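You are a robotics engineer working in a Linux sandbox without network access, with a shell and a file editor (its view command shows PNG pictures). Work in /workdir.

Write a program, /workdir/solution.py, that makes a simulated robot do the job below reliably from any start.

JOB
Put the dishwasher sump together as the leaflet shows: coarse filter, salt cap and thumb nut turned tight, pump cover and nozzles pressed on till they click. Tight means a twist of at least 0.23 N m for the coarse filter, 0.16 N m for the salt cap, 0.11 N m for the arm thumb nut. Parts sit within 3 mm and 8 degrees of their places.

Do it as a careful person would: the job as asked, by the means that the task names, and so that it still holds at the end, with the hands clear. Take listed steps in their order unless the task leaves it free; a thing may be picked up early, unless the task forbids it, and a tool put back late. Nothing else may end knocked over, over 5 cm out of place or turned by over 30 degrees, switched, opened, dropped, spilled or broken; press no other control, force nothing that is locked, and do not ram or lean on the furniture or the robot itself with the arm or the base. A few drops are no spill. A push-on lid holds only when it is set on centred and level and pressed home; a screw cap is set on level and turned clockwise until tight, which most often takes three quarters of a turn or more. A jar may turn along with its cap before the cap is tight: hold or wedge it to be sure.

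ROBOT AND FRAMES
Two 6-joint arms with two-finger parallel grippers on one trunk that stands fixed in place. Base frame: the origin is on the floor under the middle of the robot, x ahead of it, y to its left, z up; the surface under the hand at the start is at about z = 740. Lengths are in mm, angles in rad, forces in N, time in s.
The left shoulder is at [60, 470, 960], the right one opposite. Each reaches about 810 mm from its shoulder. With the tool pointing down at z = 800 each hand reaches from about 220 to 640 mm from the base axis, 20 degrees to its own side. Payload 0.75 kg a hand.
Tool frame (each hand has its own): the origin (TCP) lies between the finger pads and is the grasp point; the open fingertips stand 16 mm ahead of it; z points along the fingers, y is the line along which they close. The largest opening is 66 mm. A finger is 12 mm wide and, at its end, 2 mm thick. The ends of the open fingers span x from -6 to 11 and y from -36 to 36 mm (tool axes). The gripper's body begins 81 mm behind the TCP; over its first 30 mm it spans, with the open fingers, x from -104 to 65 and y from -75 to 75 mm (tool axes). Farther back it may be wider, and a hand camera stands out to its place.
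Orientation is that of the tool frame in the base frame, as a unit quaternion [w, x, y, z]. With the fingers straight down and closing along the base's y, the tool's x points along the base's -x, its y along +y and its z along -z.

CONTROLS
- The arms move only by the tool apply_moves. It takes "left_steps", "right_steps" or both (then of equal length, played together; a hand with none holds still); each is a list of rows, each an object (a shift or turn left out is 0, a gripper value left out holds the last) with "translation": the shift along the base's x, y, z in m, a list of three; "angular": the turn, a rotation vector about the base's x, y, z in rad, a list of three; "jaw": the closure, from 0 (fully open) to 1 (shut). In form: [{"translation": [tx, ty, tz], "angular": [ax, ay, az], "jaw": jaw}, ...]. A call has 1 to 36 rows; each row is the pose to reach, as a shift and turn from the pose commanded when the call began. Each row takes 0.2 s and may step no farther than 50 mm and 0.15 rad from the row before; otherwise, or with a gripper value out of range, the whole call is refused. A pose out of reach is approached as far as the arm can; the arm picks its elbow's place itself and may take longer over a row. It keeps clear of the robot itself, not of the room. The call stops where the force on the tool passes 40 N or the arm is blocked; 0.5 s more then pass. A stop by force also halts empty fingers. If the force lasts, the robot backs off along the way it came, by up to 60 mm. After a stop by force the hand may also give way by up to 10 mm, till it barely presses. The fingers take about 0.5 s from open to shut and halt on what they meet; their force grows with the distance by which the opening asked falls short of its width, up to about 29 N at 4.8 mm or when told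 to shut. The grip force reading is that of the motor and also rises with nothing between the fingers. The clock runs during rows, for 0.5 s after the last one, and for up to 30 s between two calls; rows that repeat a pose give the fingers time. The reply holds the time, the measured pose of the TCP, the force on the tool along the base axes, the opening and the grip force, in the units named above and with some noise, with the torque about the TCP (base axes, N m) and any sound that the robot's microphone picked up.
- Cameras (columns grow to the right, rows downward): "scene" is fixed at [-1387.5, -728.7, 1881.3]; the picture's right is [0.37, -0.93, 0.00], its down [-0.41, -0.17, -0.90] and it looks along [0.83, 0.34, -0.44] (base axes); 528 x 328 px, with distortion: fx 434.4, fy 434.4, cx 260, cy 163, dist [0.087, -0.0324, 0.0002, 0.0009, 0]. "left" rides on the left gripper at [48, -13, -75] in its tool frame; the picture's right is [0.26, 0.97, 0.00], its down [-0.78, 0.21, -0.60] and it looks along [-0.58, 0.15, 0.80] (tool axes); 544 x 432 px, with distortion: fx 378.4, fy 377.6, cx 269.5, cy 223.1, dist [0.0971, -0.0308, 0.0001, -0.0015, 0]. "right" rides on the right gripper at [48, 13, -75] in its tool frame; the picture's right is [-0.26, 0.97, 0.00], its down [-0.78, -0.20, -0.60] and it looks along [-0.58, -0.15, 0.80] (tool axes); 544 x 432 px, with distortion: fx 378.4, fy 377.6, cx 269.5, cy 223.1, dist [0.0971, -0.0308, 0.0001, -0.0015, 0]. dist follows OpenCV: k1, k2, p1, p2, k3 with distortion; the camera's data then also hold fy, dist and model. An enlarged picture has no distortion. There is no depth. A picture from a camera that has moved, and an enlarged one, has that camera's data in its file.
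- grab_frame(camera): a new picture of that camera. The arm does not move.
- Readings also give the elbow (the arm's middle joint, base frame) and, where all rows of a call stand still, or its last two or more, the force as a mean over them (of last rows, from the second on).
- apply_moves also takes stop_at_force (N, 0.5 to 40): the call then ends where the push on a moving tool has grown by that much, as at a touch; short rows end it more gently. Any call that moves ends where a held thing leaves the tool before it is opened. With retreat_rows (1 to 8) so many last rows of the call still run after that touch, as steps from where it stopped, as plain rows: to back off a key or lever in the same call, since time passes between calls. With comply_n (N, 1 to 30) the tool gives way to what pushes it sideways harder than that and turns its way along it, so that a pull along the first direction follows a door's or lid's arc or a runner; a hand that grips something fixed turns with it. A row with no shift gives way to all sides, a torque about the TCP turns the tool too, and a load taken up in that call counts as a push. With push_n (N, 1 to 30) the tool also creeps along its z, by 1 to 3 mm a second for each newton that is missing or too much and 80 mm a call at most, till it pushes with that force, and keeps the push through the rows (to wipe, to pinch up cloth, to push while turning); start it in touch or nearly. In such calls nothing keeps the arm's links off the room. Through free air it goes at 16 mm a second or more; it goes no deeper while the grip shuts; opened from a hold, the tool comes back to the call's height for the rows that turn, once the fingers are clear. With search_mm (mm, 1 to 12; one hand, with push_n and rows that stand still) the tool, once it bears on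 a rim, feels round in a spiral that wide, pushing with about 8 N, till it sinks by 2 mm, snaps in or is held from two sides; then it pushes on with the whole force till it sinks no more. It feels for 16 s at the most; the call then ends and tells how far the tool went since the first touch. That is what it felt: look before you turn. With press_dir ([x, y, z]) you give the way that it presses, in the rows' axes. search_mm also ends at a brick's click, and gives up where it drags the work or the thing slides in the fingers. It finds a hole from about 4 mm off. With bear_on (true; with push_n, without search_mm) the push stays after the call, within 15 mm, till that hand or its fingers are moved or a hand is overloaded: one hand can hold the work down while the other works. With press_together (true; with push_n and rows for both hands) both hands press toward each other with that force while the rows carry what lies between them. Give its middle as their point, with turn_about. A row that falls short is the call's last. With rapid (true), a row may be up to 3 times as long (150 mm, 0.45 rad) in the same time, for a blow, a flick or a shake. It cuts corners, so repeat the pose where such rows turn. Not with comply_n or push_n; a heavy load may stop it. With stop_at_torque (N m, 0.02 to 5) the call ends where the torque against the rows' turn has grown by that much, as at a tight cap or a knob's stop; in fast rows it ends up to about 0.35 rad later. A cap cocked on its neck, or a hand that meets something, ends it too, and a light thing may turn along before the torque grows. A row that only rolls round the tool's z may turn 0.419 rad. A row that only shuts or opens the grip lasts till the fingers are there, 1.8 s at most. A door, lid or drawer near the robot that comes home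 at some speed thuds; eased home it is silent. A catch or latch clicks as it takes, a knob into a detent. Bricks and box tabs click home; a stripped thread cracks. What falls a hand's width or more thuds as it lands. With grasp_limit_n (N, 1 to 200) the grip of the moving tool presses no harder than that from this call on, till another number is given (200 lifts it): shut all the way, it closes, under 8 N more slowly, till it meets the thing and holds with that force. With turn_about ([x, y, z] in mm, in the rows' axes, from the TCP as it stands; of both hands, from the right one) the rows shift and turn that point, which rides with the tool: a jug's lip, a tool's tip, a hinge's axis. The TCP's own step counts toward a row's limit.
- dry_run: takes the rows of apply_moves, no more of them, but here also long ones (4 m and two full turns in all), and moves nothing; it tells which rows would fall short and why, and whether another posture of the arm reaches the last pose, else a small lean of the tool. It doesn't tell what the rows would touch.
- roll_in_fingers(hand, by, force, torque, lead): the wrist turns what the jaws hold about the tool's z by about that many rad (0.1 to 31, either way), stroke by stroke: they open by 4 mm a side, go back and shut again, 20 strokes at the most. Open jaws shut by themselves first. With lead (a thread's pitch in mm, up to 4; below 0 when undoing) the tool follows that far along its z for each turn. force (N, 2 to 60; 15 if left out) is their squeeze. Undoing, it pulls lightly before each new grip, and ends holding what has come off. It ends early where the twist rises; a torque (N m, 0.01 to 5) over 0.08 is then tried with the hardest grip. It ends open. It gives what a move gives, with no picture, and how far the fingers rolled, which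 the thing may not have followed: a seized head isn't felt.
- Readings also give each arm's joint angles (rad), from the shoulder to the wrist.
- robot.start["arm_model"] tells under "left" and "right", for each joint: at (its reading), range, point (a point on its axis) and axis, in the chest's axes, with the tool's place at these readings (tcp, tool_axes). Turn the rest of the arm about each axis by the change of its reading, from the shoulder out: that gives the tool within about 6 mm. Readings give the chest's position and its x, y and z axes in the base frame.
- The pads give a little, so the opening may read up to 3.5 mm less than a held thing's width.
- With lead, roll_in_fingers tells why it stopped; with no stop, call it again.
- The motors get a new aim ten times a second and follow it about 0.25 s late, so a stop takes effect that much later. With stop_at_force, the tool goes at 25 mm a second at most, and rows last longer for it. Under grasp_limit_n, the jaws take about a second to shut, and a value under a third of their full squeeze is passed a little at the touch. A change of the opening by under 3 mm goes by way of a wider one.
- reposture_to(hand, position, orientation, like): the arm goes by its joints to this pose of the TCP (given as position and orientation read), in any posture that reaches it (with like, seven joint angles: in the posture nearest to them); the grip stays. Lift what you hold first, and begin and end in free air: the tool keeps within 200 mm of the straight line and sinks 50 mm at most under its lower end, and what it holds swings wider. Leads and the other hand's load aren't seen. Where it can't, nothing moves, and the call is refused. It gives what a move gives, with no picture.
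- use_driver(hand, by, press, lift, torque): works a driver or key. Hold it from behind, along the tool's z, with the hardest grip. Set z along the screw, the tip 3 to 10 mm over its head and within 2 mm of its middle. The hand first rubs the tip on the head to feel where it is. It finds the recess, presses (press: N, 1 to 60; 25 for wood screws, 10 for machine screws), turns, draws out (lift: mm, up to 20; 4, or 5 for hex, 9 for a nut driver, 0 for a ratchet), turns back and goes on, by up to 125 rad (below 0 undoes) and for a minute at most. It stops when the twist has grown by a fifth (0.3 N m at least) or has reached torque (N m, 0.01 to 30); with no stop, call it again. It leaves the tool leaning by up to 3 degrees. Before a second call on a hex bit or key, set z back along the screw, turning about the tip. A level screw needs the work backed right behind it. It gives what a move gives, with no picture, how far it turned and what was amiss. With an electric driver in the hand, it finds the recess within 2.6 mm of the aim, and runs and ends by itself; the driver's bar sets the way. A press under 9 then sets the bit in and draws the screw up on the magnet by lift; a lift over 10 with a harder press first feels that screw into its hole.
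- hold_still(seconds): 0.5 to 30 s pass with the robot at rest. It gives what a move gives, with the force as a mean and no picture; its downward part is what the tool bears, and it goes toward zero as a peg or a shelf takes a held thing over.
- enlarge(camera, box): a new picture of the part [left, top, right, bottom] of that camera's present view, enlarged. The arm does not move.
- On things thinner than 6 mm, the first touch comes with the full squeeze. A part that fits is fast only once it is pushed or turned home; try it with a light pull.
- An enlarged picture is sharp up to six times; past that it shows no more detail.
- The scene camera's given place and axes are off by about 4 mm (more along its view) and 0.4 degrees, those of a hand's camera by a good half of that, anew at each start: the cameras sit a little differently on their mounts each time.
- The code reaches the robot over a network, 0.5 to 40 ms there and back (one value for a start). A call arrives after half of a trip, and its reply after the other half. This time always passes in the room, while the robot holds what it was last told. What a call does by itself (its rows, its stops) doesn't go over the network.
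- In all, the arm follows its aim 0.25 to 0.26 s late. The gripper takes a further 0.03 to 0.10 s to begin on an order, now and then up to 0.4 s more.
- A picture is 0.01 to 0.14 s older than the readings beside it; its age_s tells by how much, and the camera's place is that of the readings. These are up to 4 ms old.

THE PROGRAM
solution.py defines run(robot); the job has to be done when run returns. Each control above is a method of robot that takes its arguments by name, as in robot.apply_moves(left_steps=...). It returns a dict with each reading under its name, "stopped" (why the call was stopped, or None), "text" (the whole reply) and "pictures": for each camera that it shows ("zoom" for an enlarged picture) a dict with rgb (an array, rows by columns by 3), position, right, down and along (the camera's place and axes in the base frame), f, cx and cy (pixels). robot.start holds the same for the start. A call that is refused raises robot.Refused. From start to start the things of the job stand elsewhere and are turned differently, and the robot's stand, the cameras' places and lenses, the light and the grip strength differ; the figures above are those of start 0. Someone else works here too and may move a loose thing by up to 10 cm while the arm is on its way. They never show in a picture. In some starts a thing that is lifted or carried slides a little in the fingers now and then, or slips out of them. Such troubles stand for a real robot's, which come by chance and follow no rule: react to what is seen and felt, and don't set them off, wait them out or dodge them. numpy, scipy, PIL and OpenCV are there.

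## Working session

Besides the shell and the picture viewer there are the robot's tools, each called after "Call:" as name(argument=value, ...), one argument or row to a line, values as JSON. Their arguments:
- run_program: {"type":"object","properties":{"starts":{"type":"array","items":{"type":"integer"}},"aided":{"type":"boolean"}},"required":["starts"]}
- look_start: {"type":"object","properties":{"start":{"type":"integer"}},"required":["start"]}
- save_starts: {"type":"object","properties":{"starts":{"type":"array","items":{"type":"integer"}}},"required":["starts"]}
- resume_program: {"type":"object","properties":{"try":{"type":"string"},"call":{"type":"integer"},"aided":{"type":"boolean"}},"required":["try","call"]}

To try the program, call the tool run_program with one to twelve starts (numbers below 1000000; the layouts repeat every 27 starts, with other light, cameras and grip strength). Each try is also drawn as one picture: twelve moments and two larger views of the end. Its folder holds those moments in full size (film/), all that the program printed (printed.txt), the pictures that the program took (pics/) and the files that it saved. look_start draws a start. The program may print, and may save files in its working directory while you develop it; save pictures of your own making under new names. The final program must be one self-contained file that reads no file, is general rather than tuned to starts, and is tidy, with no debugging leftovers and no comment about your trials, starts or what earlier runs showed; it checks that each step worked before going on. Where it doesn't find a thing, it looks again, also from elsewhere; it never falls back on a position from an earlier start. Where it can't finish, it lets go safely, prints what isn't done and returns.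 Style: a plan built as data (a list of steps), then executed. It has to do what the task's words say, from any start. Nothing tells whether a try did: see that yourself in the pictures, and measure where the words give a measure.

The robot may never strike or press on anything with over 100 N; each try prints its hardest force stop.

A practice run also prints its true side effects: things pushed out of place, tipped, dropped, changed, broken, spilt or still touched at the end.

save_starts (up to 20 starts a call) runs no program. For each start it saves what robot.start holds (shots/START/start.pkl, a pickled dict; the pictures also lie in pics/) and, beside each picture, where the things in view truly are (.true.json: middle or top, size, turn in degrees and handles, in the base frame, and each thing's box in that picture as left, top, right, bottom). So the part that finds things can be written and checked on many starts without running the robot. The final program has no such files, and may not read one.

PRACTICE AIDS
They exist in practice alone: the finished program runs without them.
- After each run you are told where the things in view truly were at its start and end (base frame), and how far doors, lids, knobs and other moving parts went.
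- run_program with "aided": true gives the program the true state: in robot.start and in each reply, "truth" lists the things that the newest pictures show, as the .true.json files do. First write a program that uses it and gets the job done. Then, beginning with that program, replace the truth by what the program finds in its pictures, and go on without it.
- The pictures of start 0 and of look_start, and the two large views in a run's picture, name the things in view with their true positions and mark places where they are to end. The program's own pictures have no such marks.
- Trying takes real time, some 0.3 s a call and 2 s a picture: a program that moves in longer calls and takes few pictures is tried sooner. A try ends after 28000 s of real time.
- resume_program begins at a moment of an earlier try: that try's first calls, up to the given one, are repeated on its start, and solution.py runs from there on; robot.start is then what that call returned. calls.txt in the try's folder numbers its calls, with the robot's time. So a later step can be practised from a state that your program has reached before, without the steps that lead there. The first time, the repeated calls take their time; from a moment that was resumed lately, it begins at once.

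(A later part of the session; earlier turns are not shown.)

```bash
cd /workdir; cat src/c_arm.py src/f_hand.py src/g_eyes.py
```

```text
# ---------------------------------------------------------------- the arm's geometry

class Arm:
    """Six joints from the shoulder out, counted alike for both sides."""

    LINKS = ((0, 0, 0), (0, 0, 0), (59.55, 0, 300), (0, 0, 200), (0, 0, 100), (0, 0, 104.7))
    AXES = (2, 1, 1, 2, 1, 2)
    FINGERS = 95.0
    LOW = np.array([-2.9, -1.75, 0.48, -2.9, 0.2, -2.98])
    HIGH = np.array([2.9, 1.205, 2.9, 2.9, 2.1, 2.98])

    def __init__(self, side, start):
        self.side = side
        self.signs = np.array([-1, 1, 1, -1, 1, -1]) if side == "left" else np.ones(6)
        self.shoulder = np.round(np.add(start["chest position"], start["arm_model"][side]["point"][1]))

    def frames(self, joints):
        frame, frames = pose(self.shoulder), []
        for link, axis, angle in zip(self.LINKS, self.AXES, joints):
            frame = frame @ pose(link, turn(np.eye(3)[axis] * angle))
            frames.append(frame)
        return frames + [frame @ pose((0, 0, self.FINGERS))]

    def tool(self, joints):
        return self.frames(joints)[-1]

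    def slopes(self, joints):
        """The shift of the TCP and the turn of the tool (base axes) for each joint."""
        frames = self.frames(joints)
        axes = np.array([frame[:3, axis] for frame, axis in zip(frames, self.AXES)])
        levers = frames[-1][:3, 3] - np.array([frame[:3, 3] for frame in frames[:6]])
        return np.c_[np.cross(axes, levers), axes].T

    def solve(self, tool):
        """The joints that put the tool there, elbow up; not numbers where it is out of reach."""
        x, y, z = tool[:3, 3] - (self.LINKS[5][2] + self.FINGERS) * tool[:3, 2] - self.shoulder
        upper, lower = math.hypot(*self.LINKS[2]), self.LINKS[3][2] + self.LINKS[4][2]
        crook = math.atan2(self.LINKS[2][0], self.LINKS[2][2])
        cosine = (x * x + y * y + z * z - upper ** 2 - lower ** 2) / (2 * upper * lower)
        if abs(cosine) > 1:
            return np.full(6, np.nan)
        bend, waist = math.acos(cosine), math.atan2(y, x)
        lean = math.atan2(math.hypot(x, y), z) - math.atan2(lower * math.sin(bend), upper + lower * cosine)
        wrist = (turn((0, 0, waist)) @ turn((0, lean + bend, 0))).T @ tool[:3, :3]
        return np.array([waist, lean - crook, bend + crook, math.atan2(wrist[1, 2], wrist[0, 2]),
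                         math.acos(min(1.0, max(-1.0, wrist[2, 2]))), math.atan2(wrist[2, 1], -wrist[2, 0])])

    def allows(self, joints):
        return bool((joints > self.LOW).all() and (joints < self.HIGH).all())

    def reading(self, reply):
        """The joints of a reply, made finer by its tool position."""
        joints = np.delete(reply[self.side + "_joint angles"], 2) * self.signs
        slopes = self.slopes(joints)[:3]
        miss = reply[self.side + "_position"] - self.tool(joints)[:3, 3]
        return joints + slopes.T @ np.linalg.solve(slopes @ slopes.T + 4e4 * np.eye(3), miss)

# ---------------------------------------------------------------- one hand: moving it past the joints' friction

DOWN = np.diag([-1.0, 1.0, -1.0])
FULL_OPENING = 66.0
ROLL = np.array([0, 0, 0, 0, 0, 1.0])
STILL, SINKING = np.zeros(6, int), np.array([0, 1, 0, 0, 0, 0])       # the ways that the joints go


def between_poses(start, end, share):
    axes = turn(share * turn_of(end[:3, :3] @ start[:3, :3].T)) @ start[:3, :3]
    return pose(start[:3, 3] + share * (end[:3, 3] - start[:3, 3]), axes)


class Hand:
    """Poses given to and by a hand are true ones; joints are as the motors read them."""

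    STIFFNESS = np.array([135, 265, 227, 75, 70, 8.0]) * 1000       # N mm for a radian
    WIGGLE = 0.026

    def __init__(self, robot, world, side):
        self.robot, self.world, self.side = robot, world, side
        self.arm = Arm(side, robot.start)
        self.errors = np.zeros(6)
        self.slots = world.admit(self, np.radians([1.2, 1.0, 1.0, 2.5, 2.0, 2.8]))
        model = robot.start["arm_model"][side]
        tool = pose(np.add(model["tcp"], robot.start["chest position"]),
                    Rotation.from_matrix(np.transpose(model["tool_axes"])).as_matrix())
        self.whole = Picture(robot.start["pictures"][side])
        self.mount = inverse(tool) @ self.whole.read
        self.camera = Thing(world, "camera", self, self.mount, [1.6, 1.6, 2.5, 0.004, 0.004, 0.004])
        self.trims, self.opening, self.clicked = np.zeros(3), FULL_OPENING, False
        self.held, self.clasp = None, 0.0
        self.note(robot.start)
        self.aim = self.joints
        self.reset()

    def locate(self):
        tool, slopes = self.pose(), np.zeros((6, len(self.world.doubt)))
        slopes[:, self.slots] = np.kron(np.eye(2), tool[:3, :3].T) @ self.arm.slopes(self.joints + self.errors)
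        return tool, slopes

    def pose(self):
        return self.arm.tool(self.joints + self.errors)

    def correct(self, change):
        self.errors = self.errors + change

    def solve(self, tool):
        return self.arm.solve(tool) - self.errors

    def reaches(self, tool):
        return self.arm.allows(self.solve(tool))

    def note(self, reply):
        self.reply, self.joints = reply, self.arm.reading(reply)
        self.width = reply[self.side + "_width"]
        self.force = np.array(reply[self.side + "_wrist_force"])
        self.torque = np.array(reply[self.side + "_ft_torque"])

    def reset(self):
        """Give the arm an absolute aim where it stands, so that its commanded pose is known."""
        self.aim = self.joints + self.lag(self.joints, STILL)
        tool = self.arm.tool(self.aim)
        orientation = np.roll(Rotation.from_matrix(tool[:3, :3]).as_quat(), 1)
        self.note(self.robot.reposture_to(hand=self.side, position=tool[:3, 3].tolist(), orientation=orientation.tolist()))

    def lag(self, joints, ways):
        """How far the aim has to lead each joint that goes up (1), down (-1) or stays (0)."""
        lever = np.linalg.norm(self.arm.frames(joints)[5][:2, 3] - self.arm.shoulder[:2]) / 1000
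        middle = np.array([0, -0.1 - 2.65 * lever, -0.39, 0, 0, 0])
        half = np.array([0.14, 0.26 + 1.67 * lever, 0.39, 0.04, 0.1, 0])
        return np.radians(middle + ways * half) + self.trims[ways[1]] * np.eye(6)[1]

    def play(self, aims, openings=None, **options):
        """Send these joint aims as rows, with more rows where they lie far apart. Tell why it stopped, if it did."""
        rows, last = [], self.aim
        for aim, opening in zip(aims, [self.opening] * len(aims) if openings is None else openings):
            steps = np.array([self.arm.slopes(joints) @ (aim - last) for joints in np.linspace(last, aim, 4)])
            count = int((np.linalg.norm(steps.reshape(4, 2, 3), axis=2) / (42, 0.115)).max()) + 1
            rows += [(last + (aim - last) * (k + 1) / count, opening) for k in range(count)]
            last = aim
        while rows:
            start, steps = self.arm.tool(self.aim), []
            while rows and len(steps) < 36 and (not steps or np.linalg.norm(steps[-1]["angular"]) < 2.2):
                self.aim, self.opening = rows.pop(0)
                tool = self.arm.tool(self.aim)
                steps.append({"translation": ((tool[:3, 3] - start[:3, 3]) / 1000).tolist(),
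                              "angular": turn_of(tool[:3, :3] @ start[:3, :3].T).tolist(),
                              "jaw": float(np.clip(1 - self.opening / FULL_OPENING, 0, 1))})
            self.note(self.robot.apply_moves(**{self.side + "_steps": steps}, **options))
            self.clicked |= "heard: snap" in self.reply["text"]
            stopped = self.reply["stopped"] or "out of reach" in self.reply["text"] and "out of reach"
            if stopped:
                self.reset()
                return stopped
        return None

    def lead(self, path, push=0.0, least=7e-4, ways=STILL):
        """The aims that take the joints along a path, with a push downward (N), and the ways they last go."""
        aims, mark = [], self.joints
        for joints in path:
            moved = abs(joints - mark) > least
            ways, mark = np.where(moved, np.sign(joints - mark), ways).astype(int), np.where(moved, joints, mark)
            if not aims:
                aims.append(self.joints + self.lag(self.joints, ways) + self.pushing(self.joints, push))
            aims.append(joints + self.lag(joints, ways) + self.pushing(joints, push))
        return aims, ways

    def pushing(self, joints, force):
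        """How far the aim has to lead the joints for that push downward (N)."""
        return -force * self.arm.slopes(joints)[2] / self.STIFFNESS

    def wiggled(self, aims):
        """The robot lets its joints' aims stray until the tool's turn is half a degree off; a roll clears that."""
        aims = [*aims, aims[-1]]
        return [aim + self.WIGGLE * ROLL * ((len(aims) - k + 1) % 2) for k, aim in enumerate(aims)]

    def follow(self, path, rest=1):
        """Go along a path of joints in free air, and learn from the miss in height how large the friction is."""
        aims, ways = self.lead(path)
        aims = self.wiggled(aims)
        stopped = self.play(aims + aims[-1:] * rest)
        if rest and not stopped:
            rise = self.arm.slopes(self.joints)[2]
            self.trims[ways[1]] += 0.3 * np.clip(rise @ (path[-1] - self.joints), -3, 3) / rise[1]
        return stopped

    def line(self, tool, step, start=None):
        start = self.pose() if start is None else start
        count = int(math.dist(start[:3, 3], tool[:3, 3]) / step) + 1
        return [self.solve(between_poses(start, tool, (k + 1) / count)) for k in range(count)]

    def glide(self, tool, step=12.0, rest=1):
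        return self.follow(self.line(tool, step), rest)

    def steer(self, path, push=0.0, rest=1, **options):
        """Go along a path with the aim leading the joints as it does now, and a further push downward (N)."""
        lead = self.aim - self.joints
        aims = self.wiggled([joints + lead + self.pushing(joints, push) for joints in path])
        return self.play(aims + aims[-1:] * rest, **options)

    def centred(self, joints, tool, point):
        """These joints, with the light wrist turned so that a point of the tool is over its place in a pose."""
        frame, slopes = self.arm.tool(joints + self.errors), self.arm.slopes(joints + self.errors)[:, 3:]
        shifts = slopes[:2] + np.cross(slopes[3:].T, frame[:3, :3] @ point).T[:2]
        wanted = np.r_[(carry(tool, point) - carry(frame, point))[:2], 20 * turn_of(tool[:3, :3] @ frame[:3, :3].T)]
        return joints + np.r_[0, 0, 0, np.linalg.lstsq(np.vstack([shifts, 20 * slopes[3:]]), wanted, rcond=None)[0]]

    def lower(self, tool, point, tolerance, tries):
        """Come down to a pose from just above, with a point of the tool kept over its place."""
        slack = (self.joints + self.lag(self.joints, SINKING) - self.aim)[1]
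        if slack > 0.006:
            self.play([self.aim + (slack - 0.002) * SINKING] * 2)
        for _ in range(tries):
            miss = carry(tool, point) - carry(self.pose(), point)
            trace("lower", miss=miss)
            drop = min(0.0, max(miss[2], 0.6 * miss[2] - 1.5))
            joints = self.solve(shifted(self.pose(), drop * UP))
            if miss[2] > -1 and np.linalg.norm(miss[:2]) < tolerance or not np.isfinite(joints).all():
                return
            joints = self.centred(joints, tool, point)
            if self.steer([(self.joints + joints) / 2, joints][int(drop > -5):]):
                return

    def enter(self, tool, point, rim, level):
        """Creep down by the shoulder alone, the wrist keeping a point over its place, past a rim to a level.
        Tell whether it got there."""
        due = carry(self.pose(), point)[2]
        while True:
            height = carry(self.pose(), point)[2]
            trace("enter", over=height - level, behind=height - due, force=self.force, miss=(carry(tool, point) - carry(self.pose(), point))[:2])
            if height <= level or height - due > (7 if height < rim + 2.5 else 14) or self.clicked:
                return height <= level or self.clicked
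            step = -2.5 * SINKING / self.arm.slopes(self.joints)[2, 1]
            due -= 2.5
            if self.steer([self.centred(self.joints + step / 2, tool, point) + step / 2]):
                return False

    def sink(self, point, floor, patience):
        """Go straight down till a point of the tool is as low as the floor, or trails its aim by the patience (mm)."""
        first, lead, asked = self.pose(), self.aim - self.joints, 0.0
        while True:
            height = carry(self.pose(), point)[2]
            behind = asked - (carry(first, point)[2] - height)
            trace("sink", over=height - floor, behind=behind, force=self.force, aside=(carry(self.pose(), point) - carry(first, point))[:2])
            if height <= floor or behind > patience or self.clicked:
                return
            asked += np.clip(height - floor - behind, 3.5, 14)
            aim = self.solve(shifted(first, -asked * UP)) + lead
            if not np.isfinite(aim).all() or self.play(self.wiggled([aim]) + [aim]):
                return

    def relax(self):
        """Stop pushing."""
        self.play([self.joints + self.lag(self.joints, STILL)] * 2)

    def hold(self, thing):
        """Count a thing as held from now on."""
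        if thing.parent is not self:
            thing.hand_to(self)
        self.held, self.clasp, self.clicked = thing, self.width, False

    def grip(self, opening, rows=3, **options):
        self.play([self.aim] * rows, [opening] * rows, **options)

    def look(self, box=None):
        """A new picture from this hand, whole or enlarged; it also tells where the joints are just now."""
        if box is None:
            picture = self.whole = Picture(self.robot.grab_frame(camera=self.side)["pictures"][self.side])
        else:
            picture = Picture(self.robot.enlarge(camera=self.side, box=box)["pictures"]["zoom"])
        self.joints = self.arm.solve(picture.read @ inverse(self.mount))
        return picture

# ---------------------------------------------------------------- measuring things in the hands' pictures

TABLE = 740.0
NUDGED = np.array([2.5, 2.5, 0, 0, 0, 0.03])                # how far a thing on the table may have moved unseen
SLID = np.array([1.5, 1.5, 1.5, 0.05, 0.05, 0.05])          # the same for one in the fingers, or just let go of
SPUN = np.array([0.2, 0.2, 0.1, 0.005, 0.005, 0.08])        # and for the spray arm on its spindle
EXACT = np.array([0.2, 0.2, 0.3, 0.003, 0.003, 0.02])


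class Trouble(Exception):
    """Something did not work."""


class Lost(Trouble):
    """A thing is not where it was thought to be."""

    def __init__(self, thing):
        super().__init__(f"the {thing.name} is not where it was")
        self.thing = thing


class Eyes:
    """Keeps the things seen so far and measures them anew."""

    def __init__(self, world):
        self.world, self.things = world, []
        self.table = Thing(world, "table", None, pose((0, 0, TABLE)), [0, 0, 0.5, 0, 0, 0])

    def named(self, name):
        return [thing for thing in self.things if thing.name == name]

    def add(self, name, frame, spread):
        """Take in a thing that stands on the table at this pose."""
        self.things.append(Thing(self.world, name, self.table, inverse(self.table.frame) @ frame, spread))
        return self.things[-1]

    @staticmethod
    def fingers(hand):
        """The shapes of a hand's own fingers, with their poses in its camera."""
        return [(shape(hand.width), inverse(hand.camera.frame)) for shape in (finger_shape, knuckle_shape)]

    def scenery(self, hand, shape, frame, but=None):
        """The fingers and the things that may hide a shape or lie behind it, with their poses in the camera."""
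        found, view = self.fingers(hand), inverse(hand.camera.pose())
        middle = carry(frame, shape.middle)
        for thing in self.things:
            there = view @ thing.pose()
            centres = np.array([middle, carry(there, thing.shape.middle)])
            sizes = np.arcsin(np.minimum(np.array([shape.radius, thing.shape.radius]) / np.linalg.norm(centres, axis=1), 1))
            if thing is not but and math.acos(min(1.0, unit(centres[0]) @ unit(centres[1]))) < sizes.sum():
                found.append((thing.shape, there))
        return found

    @staticmethod
    def floor(picture, shape, frame):
        """The covariance of a fit's twists that no number of edges takes away, since the shapes are not exact."""
        middle = carry(frame, shape.middle)
        distance = np.linalg.norm(middle)
        blur = 0.04 + 0.2 * distance / picture.focal[0]
        way = frame[:3, :3].T @ middle / distance
        floor = np.diag(np.square([blur] * 3 + [2 * blur / shape.radius + 0.012 * (shape.radius < 70)] * 3))
        floor[:3, :3] += np.outer(way, way) * (2 * blur * distance / shape.radius) ** 2
        return adjoint(pose(shape.middle)) @ floor @ adjoint(pose(shape.middle)).T

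    def measure(self, hand, picture, thing, slack=np.zeros(6)):
        """Fit a thing in a picture. It may have moved by the slack (six twists) since it was last known."""
        frame, slopes = self.world.between(hand.camera, thing)
        doubt = slopes @ self.world.doubt @ slopes.T + np.diag(np.square(slack)) + self.floor(picture, thing.shape, frame)
        return fit_shape(picture, thing.shape, frame, doubt, self.scenery(hand, thing.shape, frame, thing))

    def accept(self, hand, picture, thing, fit, slack):
        """Take a fit in. The thing counts as moved where the fit is not to be explained otherwise."""
        soften = np.linalg.inv(np.eye(6) + fit.weight @ self.floor(picture, thing.shape, fit.frame))
        weight, pull = soften @ fit.weight, soften @ fit.pull
        expected, slopes = self.world.between(hand.camera, thing)
        doubt, urge = slopes @ self.world.doubt @ slopes.T, weight @ twist_of(inverse(expected) @ fit.frame) + pull
        still, moved = (urge @ spread @ np.linalg.solve(np.eye(6) + weight @ spread, urge)
                        for spread in (doubt, doubt + np.diag(np.square(slack))))
        thing.loosen(np.multiply(slack, 1 if moved - still > 10 else 0.03))
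        self.world.learn(hand.camera, thing, fit.frame, weight, pull)
        return moved - still

    def sight(self, hand, picture, thing, slack=np.zeros(6), enough=0.42):
        """Measure a thing and take that in, if enough of its edges are there. Tell whether they are;
        None if too little of it is in view to tell."""
        fit = self.measure(hand, picture, thing, slack)
        seen = fit.share >= enough and fit.count >= 12
        surprise = self.accept(hand, picture, thing, fit, slack) if seen else 0
        trace("sight", hand=hand, picture=picture, thing=thing, fit=fit, seen=seen, surprise=surprise)
        return seen or (None if fit.count < 40 else False)

    def sight_mount(self, hand, picture, base):
        """Measure what a part goes on, and what that sits on in turn."""
        mounted = base.parent is not self.table
        if mounted:
            self.sight(hand, picture, base.parent, NUDGED)
        if self.sight(hand, picture, base, SPUN if mounted else NUDGED) is False:
            raise Lost(base)

    def sight_spun(self, hand, picture, thing):
        """Measure a thing that may have spun anyhow on its seat."""
        start, options = thing.frame, []
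        for yaw in np.radians(np.arange(-90, 90, 9)):
            thing.frame = start @ pose(yaw=yaw)
            options.append((self.measure(hand, picture, thing, SPUN).share - 0.02 * abs(yaw), thing.frame))
        thing.put(thing.parent, max(options, key=lambda option: option[0])[1], SPUN)
        return self.sight(hand, picture, thing, enough=0.5)

    def zoom(self, hand, thing, margin=1.5):
        """An enlarged picture of a thing, or the whole view if its middle is not in it."""
        whole = hand.whole
        middle = carry(inverse(hand.camera.pose()) @ thing.pose(), thing.shape.middle)
        if middle[2] < 20 or not whole.holds(whole.project(middle)):
            return hand.look()
        half = np.clip(margin * thing.shape.radius * whole.focal[0] / middle[2], 45, whole.size[1] / 2) * whole.size / whole.size[1]
        centre = np.clip(whole.project(middle), half, whole.size - half)
        return hand.look([int(round(value)) for value in (*(centre - half), *(centre + half))])

    def sight_fingers(self, hand, picture):
        """The dark fingers against what lies behind them tell how the camera sits on its mount."""
        shape, knuckles = finger_shape(hand.width), knuckle_shape(hand.width)
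        prior, slopes = self.world.between(hand.camera, hand)
        frame, stiffness = prior, np.linalg.inv(slopes @ self.world.doubt @ slopes.T)
        for reach in (22, 14, 8, 5, 3):
            outline = Outline(picture, shape, frame, [(knuckles, frame)])
            outline.select(~outline.known)
            inside = cast_all([(shape, frame)], picture.rays(outline.pixels() + outline.normals))[2] >= 0
            outline.change, outline.known = np.where(inside[:, None], -1.0, 1.0) * np.ones(3), np.ones(len(inside), bool)
            fit = outline.adjust(reach, prior, stiffness)
            frame = fit.frame
        trace("fingers", hand=hand, picture=picture, fit=fit)
        if fit.share > 0.5:
            soften = np.linalg.inv(np.eye(6) + fit.weight @ np.diag(np.square([0.2, 0.15, 0.3, 0.003, 0.003, 0.003])))
            self.world.learn(hand.camera, hand, fit.frame, soften @ fit.weight, soften @ fit.pull)
        return fit.share > 0.5
```

```bash
cd /workdir; cat src/h_room.py src/i_work.py src/j_route.py
```

```text
# ---------------------------------------------------------------- where there is room for a hand

def box_points(xs, ys, zs, spacing=13.0):
    return np.array(list(itertools.product(*[np.linspace(low, high, int((high - low) / spacing) + 2)
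                                             for low, high in (xs, ys, zs)])))


@cache
def hand_points(side, opening):
    """Points all over a hand (tool frame), and what share of a margin each needs."""
    points, aside = [], -13 if side == "left" else 13
    for share in (0, 0.06, 0.14, 0.25, 0.4, 0.6, 0.8, 1):
        for x, y, sign in itertools.product((-2.5 - 19.5 * share, 3.4, 9 + 12 * share), (5.5 * share, 2.3 + 25 * share), (-1, 1)):
            points.append((x, sign * (opening / 2 + y), 16 - 58 * share))
    for sign in (-1, 1):
        points.extend(box_points((-28, 32), (opening / 2 + 3, opening / 2 + 28), (-62, -50), 16) * (1, sign, 1))
    points = np.vstack([points, box_points((-25, 25), (-75, 75), (-94, -81)),
                        box_points((30, 66), (aside - 20, aside + 20), (-95, -70), 19),
                        box_points((-104, -25), (-23, 23), (-125, -90), 18),
                        box_points((-35, 35), (-45, 45), (-190, -110), 31)])
    return points, np.clip(0.15 + (16 - points[:, 2]) / 90, 0, 1)


class Room:
    """A map of the heights over the table, grown by a number of margins."""

    CELL, CORNER, SIZE = 2.0, np.array([100.0, -640.0]), (420, 640)
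    MARGINS = np.array([0.0, 2, 4, 6, 10, 14, 20])
    TRUNK = (203, 190)

    def __init__(self, fixed, solids):
        heights = fixed.copy()
        for shape, frame in solids:
            points = carry(frame, shape.relief)
            np.maximum.at(heights, self.cells(points), points[:, 2].astype(np.float32))
        self.grown = np.array([cv2.dilate(heights, self.disc(margin)) + margin / 2 for margin in self.MARGINS])

    @classmethod
    def disc(cls, radius):
        steps = np.arange(-int(radius / cls.CELL), int(radius / cls.CELL) + 1) * cls.CELL
        return (np.hypot(steps, steps[:, None]) <= radius + 0.5).astype(np.uint8)

    @classmethod
    def cells(cls, points):
        index = np.round((points[..., :2] - cls.CORNER) / cls.CELL).astype(int)
        return index[..., 0].clip(0, cls.SIZE[0] - 1), index[..., 1].clip(0, cls.SIZE[1] - 1)

    def clearance(self, points, shares=1.0):
        """The margin (mm, up to 20) that all these points keep; below 0 where they are inside something."""
        over = points[:, 2] - self.grown[(slice(None), *self.cells(points))]
        margins = np.where(over[0] > 0, self.MARGINS[(over > 0).sum(0) - 1] + 1, np.maximum(over[0], -20))
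        return min(20.0, np.where(margins > 0, margins / shares, margins).min())

    def hand_clearance(self, hand, joints, cloud, lift=0.0):
        """The margin of a hand's points and of its forearm, which must also keep off the trunk."""
        frames = hand.arm.frames(joints + hand.errors)
        bone = np.vstack([np.linspace(frames[2][:3, 3], frames[4][:3, 3], 11), frames[5][:3, 3]])
        if (abs(bone[:, :2]) < self.TRUNK).all(1).any():
            return -20.0
        forearm = bone[:, None] + 42 * unit(np.array([(0, 0, -1.0), (1, 0, -0.6), (-1, 0, -0.6), (0, 1, -0.6), (0, -1, -0.6)]))
        return min(self.clearance(carry(frames[-1], cloud[0]) + lift * UP, cloud[1]), self.clearance(forearm.reshape(-1, 3)))

# ---------------------------------------------------------------- moving about the table

class Cell:
    """The robot at its table."""

    def __init__(self, robot):
        self.robot, self.world = robot, World()
        self.eyes = Eyes(self.world)
        self.hands = [Hand(robot, self.world, side) for side in ("left", "right")]
        self.fixed = np.full(Room.SIZE, TABLE - 1, np.float32)

    def solids(self, *without):
        without = (*without, *(hand.held for hand in self.hands))
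        return [(thing.shape, thing.pose()) for thing in self.eyes.things if thing not in without]

    def room(self, *without):
        return Room(self.fixed, self.solids(*without))

    @staticmethod
    def cloud(hand):
        """The points of a hand and of what it holds."""
        points, shares = hand_points(hand.side, round(max(hand.width, hand.opening)))
        if hand.held:
            load = carry(hand.held.frame, hand.held.shape.skeleton)
            points, shares = np.vstack([points, load]), np.r_[shares, np.ones(len(load))]
        return points, np.maximum(shares, 0.7)

    @staticmethod
    def raised(hand, joints, height):
        """The joints for the same tool at that height, drawn toward the shoulder where it doesn't reach."""
        tool = hand.arm.tool(joints + hand.errors)
        inward = unit((hand.arm.shoulder - tool[:3, 3]) * (1, 1, 0))
        for back in range(0, 200, 3):
            lifted = hand.solve(shifted(tool, max(0, height - tool[2, 3]) * UP + back * inward))
            if hand.arm.allows(lifted) or not back and height <= tool[2, 3]:
                return lifted
        return joints

    def rise(self, hand, height):
        start = hand.pose()[2, 3]
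        steps = np.linspace(0, height, int(height / 9) + 2)[1:]
        self.check(hand, hand.follow([self.raised(hand, hand.joints, start + step) for step in steps]))

    @staticmethod
    def check(hand, stopped):
        if stopped:
            raise Trouble(f"the {hand.side} arm was stopped: {stopped}")

    def travel(self, hand, tool, rest=3):
        """Park the other hand, then go to a pose."""
        other = self.hands[hand is self.hands[0]]
        self.park(other)
        self.go(hand, tool, rest)

    def go(self, hand, tool, rest):
        """Go up as far as needed, over, and down to a pose."""
        room, cloud, goal = self.room(), self.cloud(hand), hand.solve(tool)
        if not np.isfinite(goal).all():
            raise Trouble(f"the {hand.side} hand doesn't reach")
        heights = hand.pose()[2, 3], tool[2, 3]
        for level in np.arange(min(heights), max(*heights, 1000) + 20, 15):
            first, last = self.raised(hand, hand.joints, level), self.raised(hand, goal, level)
            over = np.linspace(first, last, int(max(abs(last - first) / (0.03, 0.04, 0.05, 0.1, 0.1, 0.15))) + 2)
            if all(room.hand_clearance(hand, joints, cloud) >= 15 for joints in over):
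                break
        up = [self.raised(hand, hand.joints, height) for height in np.arange(level, heights[0] + 1, -28)[::-1]]
        down = [self.raised(hand, goal, height) for height in np.arange(level, heights[1] + 1, -28)]
        stopped = hand.follow([*up, *down, goal], rest)
        trace("travel", hand=hand, level=level, tool=tool)
        self.check(hand, stopped)

    def park(self, hand):
        tool = pose((330, math.copysign(420, hand.arm.shoulder[1]), 1080), DOWN)
        if math.dist(hand.pose()[:3, 3], tool[:3, 3]) > 50:
            self.go(hand, tool, rest=0)

    def vantage(self, hand, target, distance, azimuth, tilt=0.0):
        """A clear pose, as near as can be to the given one, from which the camera sees a point above the fingers."""
        room, cloud = self.room(), self.cloud(hand)
        radial = math.atan2(*(target - hand.arm.shoulder)[1::-1])
        options = itertools.product((0, 30, 60, 100, 150, 220), (0, 0.3, 0.6, 1), np.arange(-0.3, 1.0, 0.1))
        for farther, swing, lean in sorted(options, key=lambda o: o[0] / 150 + o[1] + abs(o[2] - tilt)):
            axes = turn(UP * (azimuth + swing * wrap(radial - azimuth))) @ turn((0, -lean, 0)) @ DOWN
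            eye = pose(axes=axes) @ hand.camera.frame
            tool = pose(target - carry(eye, (distance + farther) * unit(np.array([0, -0.28, 1]))), axes)
            if hand.reaches(tool) and room.hand_clearance(hand, hand.solve(tool), cloud) >= 15:
                return tool
        raise Trouble(f"the {hand.side} hand has no place to look from")

    def overlook(self, hand, eye, target):
        """A clear pose with the camera at this place, or nearer to the shoulder, and the target above the fingers."""
        room, cloud = self.room(), self.cloud(hand)
        sight = turn((math.atan(0.2), 0, 0))
        for back in range(0, 300, 15):
            place = eye + back * unit((hand.arm.shoulder - eye) * (1, 1, 0))
            along = unit(target - place)
            right = unit(np.cross(along, (0, 1, 0)))
            options = []
            for roll in np.radians(np.arange(0, 360, 15)):
                axes = np.c_[right, np.cross(along, right), along] @ turn(UP * roll) @ sight.T
                tool = pose(place, axes) @ inverse(hand.camera.frame)
                joints = hand.solve(tool)
                if hand.arm.allows(joints) and abs(joints[3]) < 1.3 and room.hand_clearance(hand, joints, cloud) >= 15:
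                    options.append((abs(joints[5]) + 2 * abs(joints[3]), tool))
            if options:
                return min(options, key=lambda option: option[0])[1]
        raise Trouble(f"the {hand.side} hand has no place to look from")

    def view(self, hand, thing, azimuth, tilt=0.0):
        """Go where a thing is seen from near by."""
        distance = np.clip(3 * thing.shape.radius, 135, 230)
        self.travel(hand, self.vantage(hand, carry(thing.pose(), thing.shape.middle), distance, azimuth, tilt))

    def inspect(self, hand, thing, slack, azimuth, tilt=0.0):
        self.view(hand, thing, azimuth, tilt)
        return self.eyes.sight(hand, self.eyes.zoom(hand, thing), thing, slack)

# ---------------------------------------------------------------- choosing hand and grip

TILTS = np.radians(np.arange(0, 58, 3))
ALL_ROUND = tuple(np.radians(np.arange(-180, 180, 10)))


@dataclass(frozen=True)
class Grip:
    """Where the fingers take a part."""

    size: tuple                 # of what they hold: its diameter, or its length and thickness
    tips: float                 # height of the fingertips over the part's foot
    highest: float = 0.0        # the same, where the part is only fetched
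    at: tuple = (0, 0)
    ways: tuple = ALL_ROUND     # the directions in the part toward which the tool may lean
    period: float = 1e-9        # the turn after which the part fits again

    def tool(self, way, tilt):
        """The tool's pose in the part when it leans that way by that much."""
        tip = 3.4 + 3 * min(tilt / 0.45, 1)
        axes = turn(UP * way) @ turn((0, -tilt, 0)) @ DOWN
        return pose((*self.at, self.tips + (8.4 - tip) * math.sin(tilt)), axes) @ pose((-tip, 0, -15.65))

    def width(self, way):
        return self.size[0] if len(self.size) == 1 else abs(heading(way)[1::-1]) @ self.size

    def opening(self, way):
        return min(FULL_OPENING, round(self.width(way)) + 12)


@dataclass(frozen=True)
class Leg:
    """One carry: who takes the part and how, and where it is set down (on its seat if there is no spot)."""

    merit: float
    hand: Hand
    tilt: float
    way: float
    yaw: float                  # of the part in its seat or spot
    spot: np.ndarray = None


def free_spots(room, shape, hands, period):
    """Free places for a part on the table, the roomiest and nearest to the hands first."""
    free = cv2.distanceTransform((room.grown[0] < TABLE).astype(np.uint8), cv2.DIST_L2, 5) * Room.CELL
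    yaws = np.arange(0, period if shape.radius > 60 else 0.1, math.pi / 6)
    found, chosen = [], []
    for x, y, yaw in itertools.product(range(295, 520, 15), range(-240, 241, 15), yaws):
        spot = pose((x, y, TABLE), yaw=yaw)
        points = carry(spot, shape.relief[::7])
        gap = free[Room.cells(points)].min()
        if gap > 12 and points[:, 0].min() > 270:
            stretch = max(math.dist((x, y), hand.arm.shoulder[:2]) for hand in hands)
            found.append((min(gap, 45) - 0.2 * max(0, stretch - 570), spot))
    for _, spot in sorted(found, key=lambda item: -item[0]):
        if len(chosen) < 4 + 3 * len(yaws) and all(
                np.linalg.norm(twist_of(inverse(other) @ spot) / (45, 45, 1, 1, 1, 0.4)) > 1 for other in chosen):
            chosen.append(spot)
    return chosen


class Router:
    """Finds the best way to carry a part to its seat: at one go, or by a spot on the table where it changes hands.
    Merits are 0 at best."""

    CHANGE, HOPELESS = 7.0, -70.0

    def __init__(self, hands, room, grip):
        self.hands, self.room, self.grip = hands, room, grip

    def margin(self, hand, joints, way):
        return self.room.hand_clearance(hand, joints, hand_points(hand.side, self.grip.opening(way)), lift=2.0)

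    def rate(self, hand, frame, way, tilt, hover):
        """How well a hand can come down from that much higher to its grip on a part at this pose."""
        tool = frame @ self.grip.tool(way, tilt)
        joints = hand.solve(tool)
        above = hand.solve(shifted(tool, hover * UP)) if hand.arm.allows(joints) else joints
        if not hand.arm.allows(above):
            return -math.inf
        margin, elbow = self.margin(hand, joints, way), min(joints[2], above[2])
        return (min(margin - 14, 0) - 3 * max(0, 5 - margin) - 0.8 * abs(joints[5]) - 2 * abs(joints[3])
                - 16 * max(0, 0.85 - elbow))

    def ratings(self, frame, hover=25, tilt_cost=2):
        """For each hand, the rating of each tilt and way with the part at this pose."""
        return {hand: np.array([[self.rate(hand, frame, way, tilt, hover) - tilt_cost * tilt * (1 + tilt)
                                 for way in self.grip.ways] for tilt in TILTS]) for hand in self.hands}

    def seat_ratings(self, seat, entry):
        return self.ratings(seat, entry + 22, 10)

    @staticmethod
    def best(ratings):
        return max(table.max() for table in ratings.values())

    def leg(self, here, there, spot=None):
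        ways, legs = np.array(self.grip.ways), []
        yaws = ways - ways[:, None]
        fits = abs(wrap(yaws, self.grip.period)) < 1e-6
        for hand in self.hands:
            merits = np.where(fits, here[hand][:, :, None] + there[hand][:, None], -np.inf)
            tilt, first, second = np.unravel_index(merits.argmax(), merits.shape)
            legs.append(Leg(merits.max(), hand, TILTS[tilt], ways[first], yaws[first, second], spot))
        return max(legs, key=lambda leg: leg.merit)

    def first_leg(self, thing, there, direct=True):
        """The first leg of the best route to a seat with these ratings; its merit is that of the whole route."""
        here = self.ratings(thing.pose())
        best = self.leg(here, there)
        if not direct:
            best = replace(best, merit=-math.inf)
        hopeful = self.best(here) + self.best(there) - self.CHANGE > best.merit
        for spot in free_spots(self.room, thing.shape, self.hands, self.grip.period) if hopeful else ():
            between = self.ratings(spot)
            first = self.leg(here, between, spot)
            merit = first.merit + self.leg(between, there).merit - self.CHANGE
            if merit > best.merit:
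                best = replace(first, merit=merit)
        return best

    def stroke_length(self, hand, axis, tool):
        """How far (rad) a hand at this pose can turn clockwise round an upright axis."""
        for angle in np.arange(0.05, 5, 0.1):
            joints = hand.solve(axis @ pose(yaw=-angle) @ inverse(axis) @ tool)
            if not hand.arm.allows(joints) or joints[2] < 0.62 or self.margin(hand, joints, 0) < 4:
                break
        return max(0.0, angle - 0.1)

    def best_stroke(self, frame):
        """The hand, tilt and way from which a part at this pose can be turned farthest."""
        legs = []
        for hand, ratings in self.ratings(frame, 22, 0).items():
            for tilt, row in zip(TILTS, ratings):
                good = row > -17
                for k in np.flatnonzero(good & ~np.roll(good, -1)):
                    length = self.stroke_length(hand, frame, frame @ self.grip.tool(self.grip.ways[k], tilt))
                    legs.append(Leg(math.log(min(length, 3) + 1e-3) - 1.5 * tilt, hand, tilt, self.grip.ways[k], -length))
        return max(legs, key=lambda leg: leg.merit, default=None)
```

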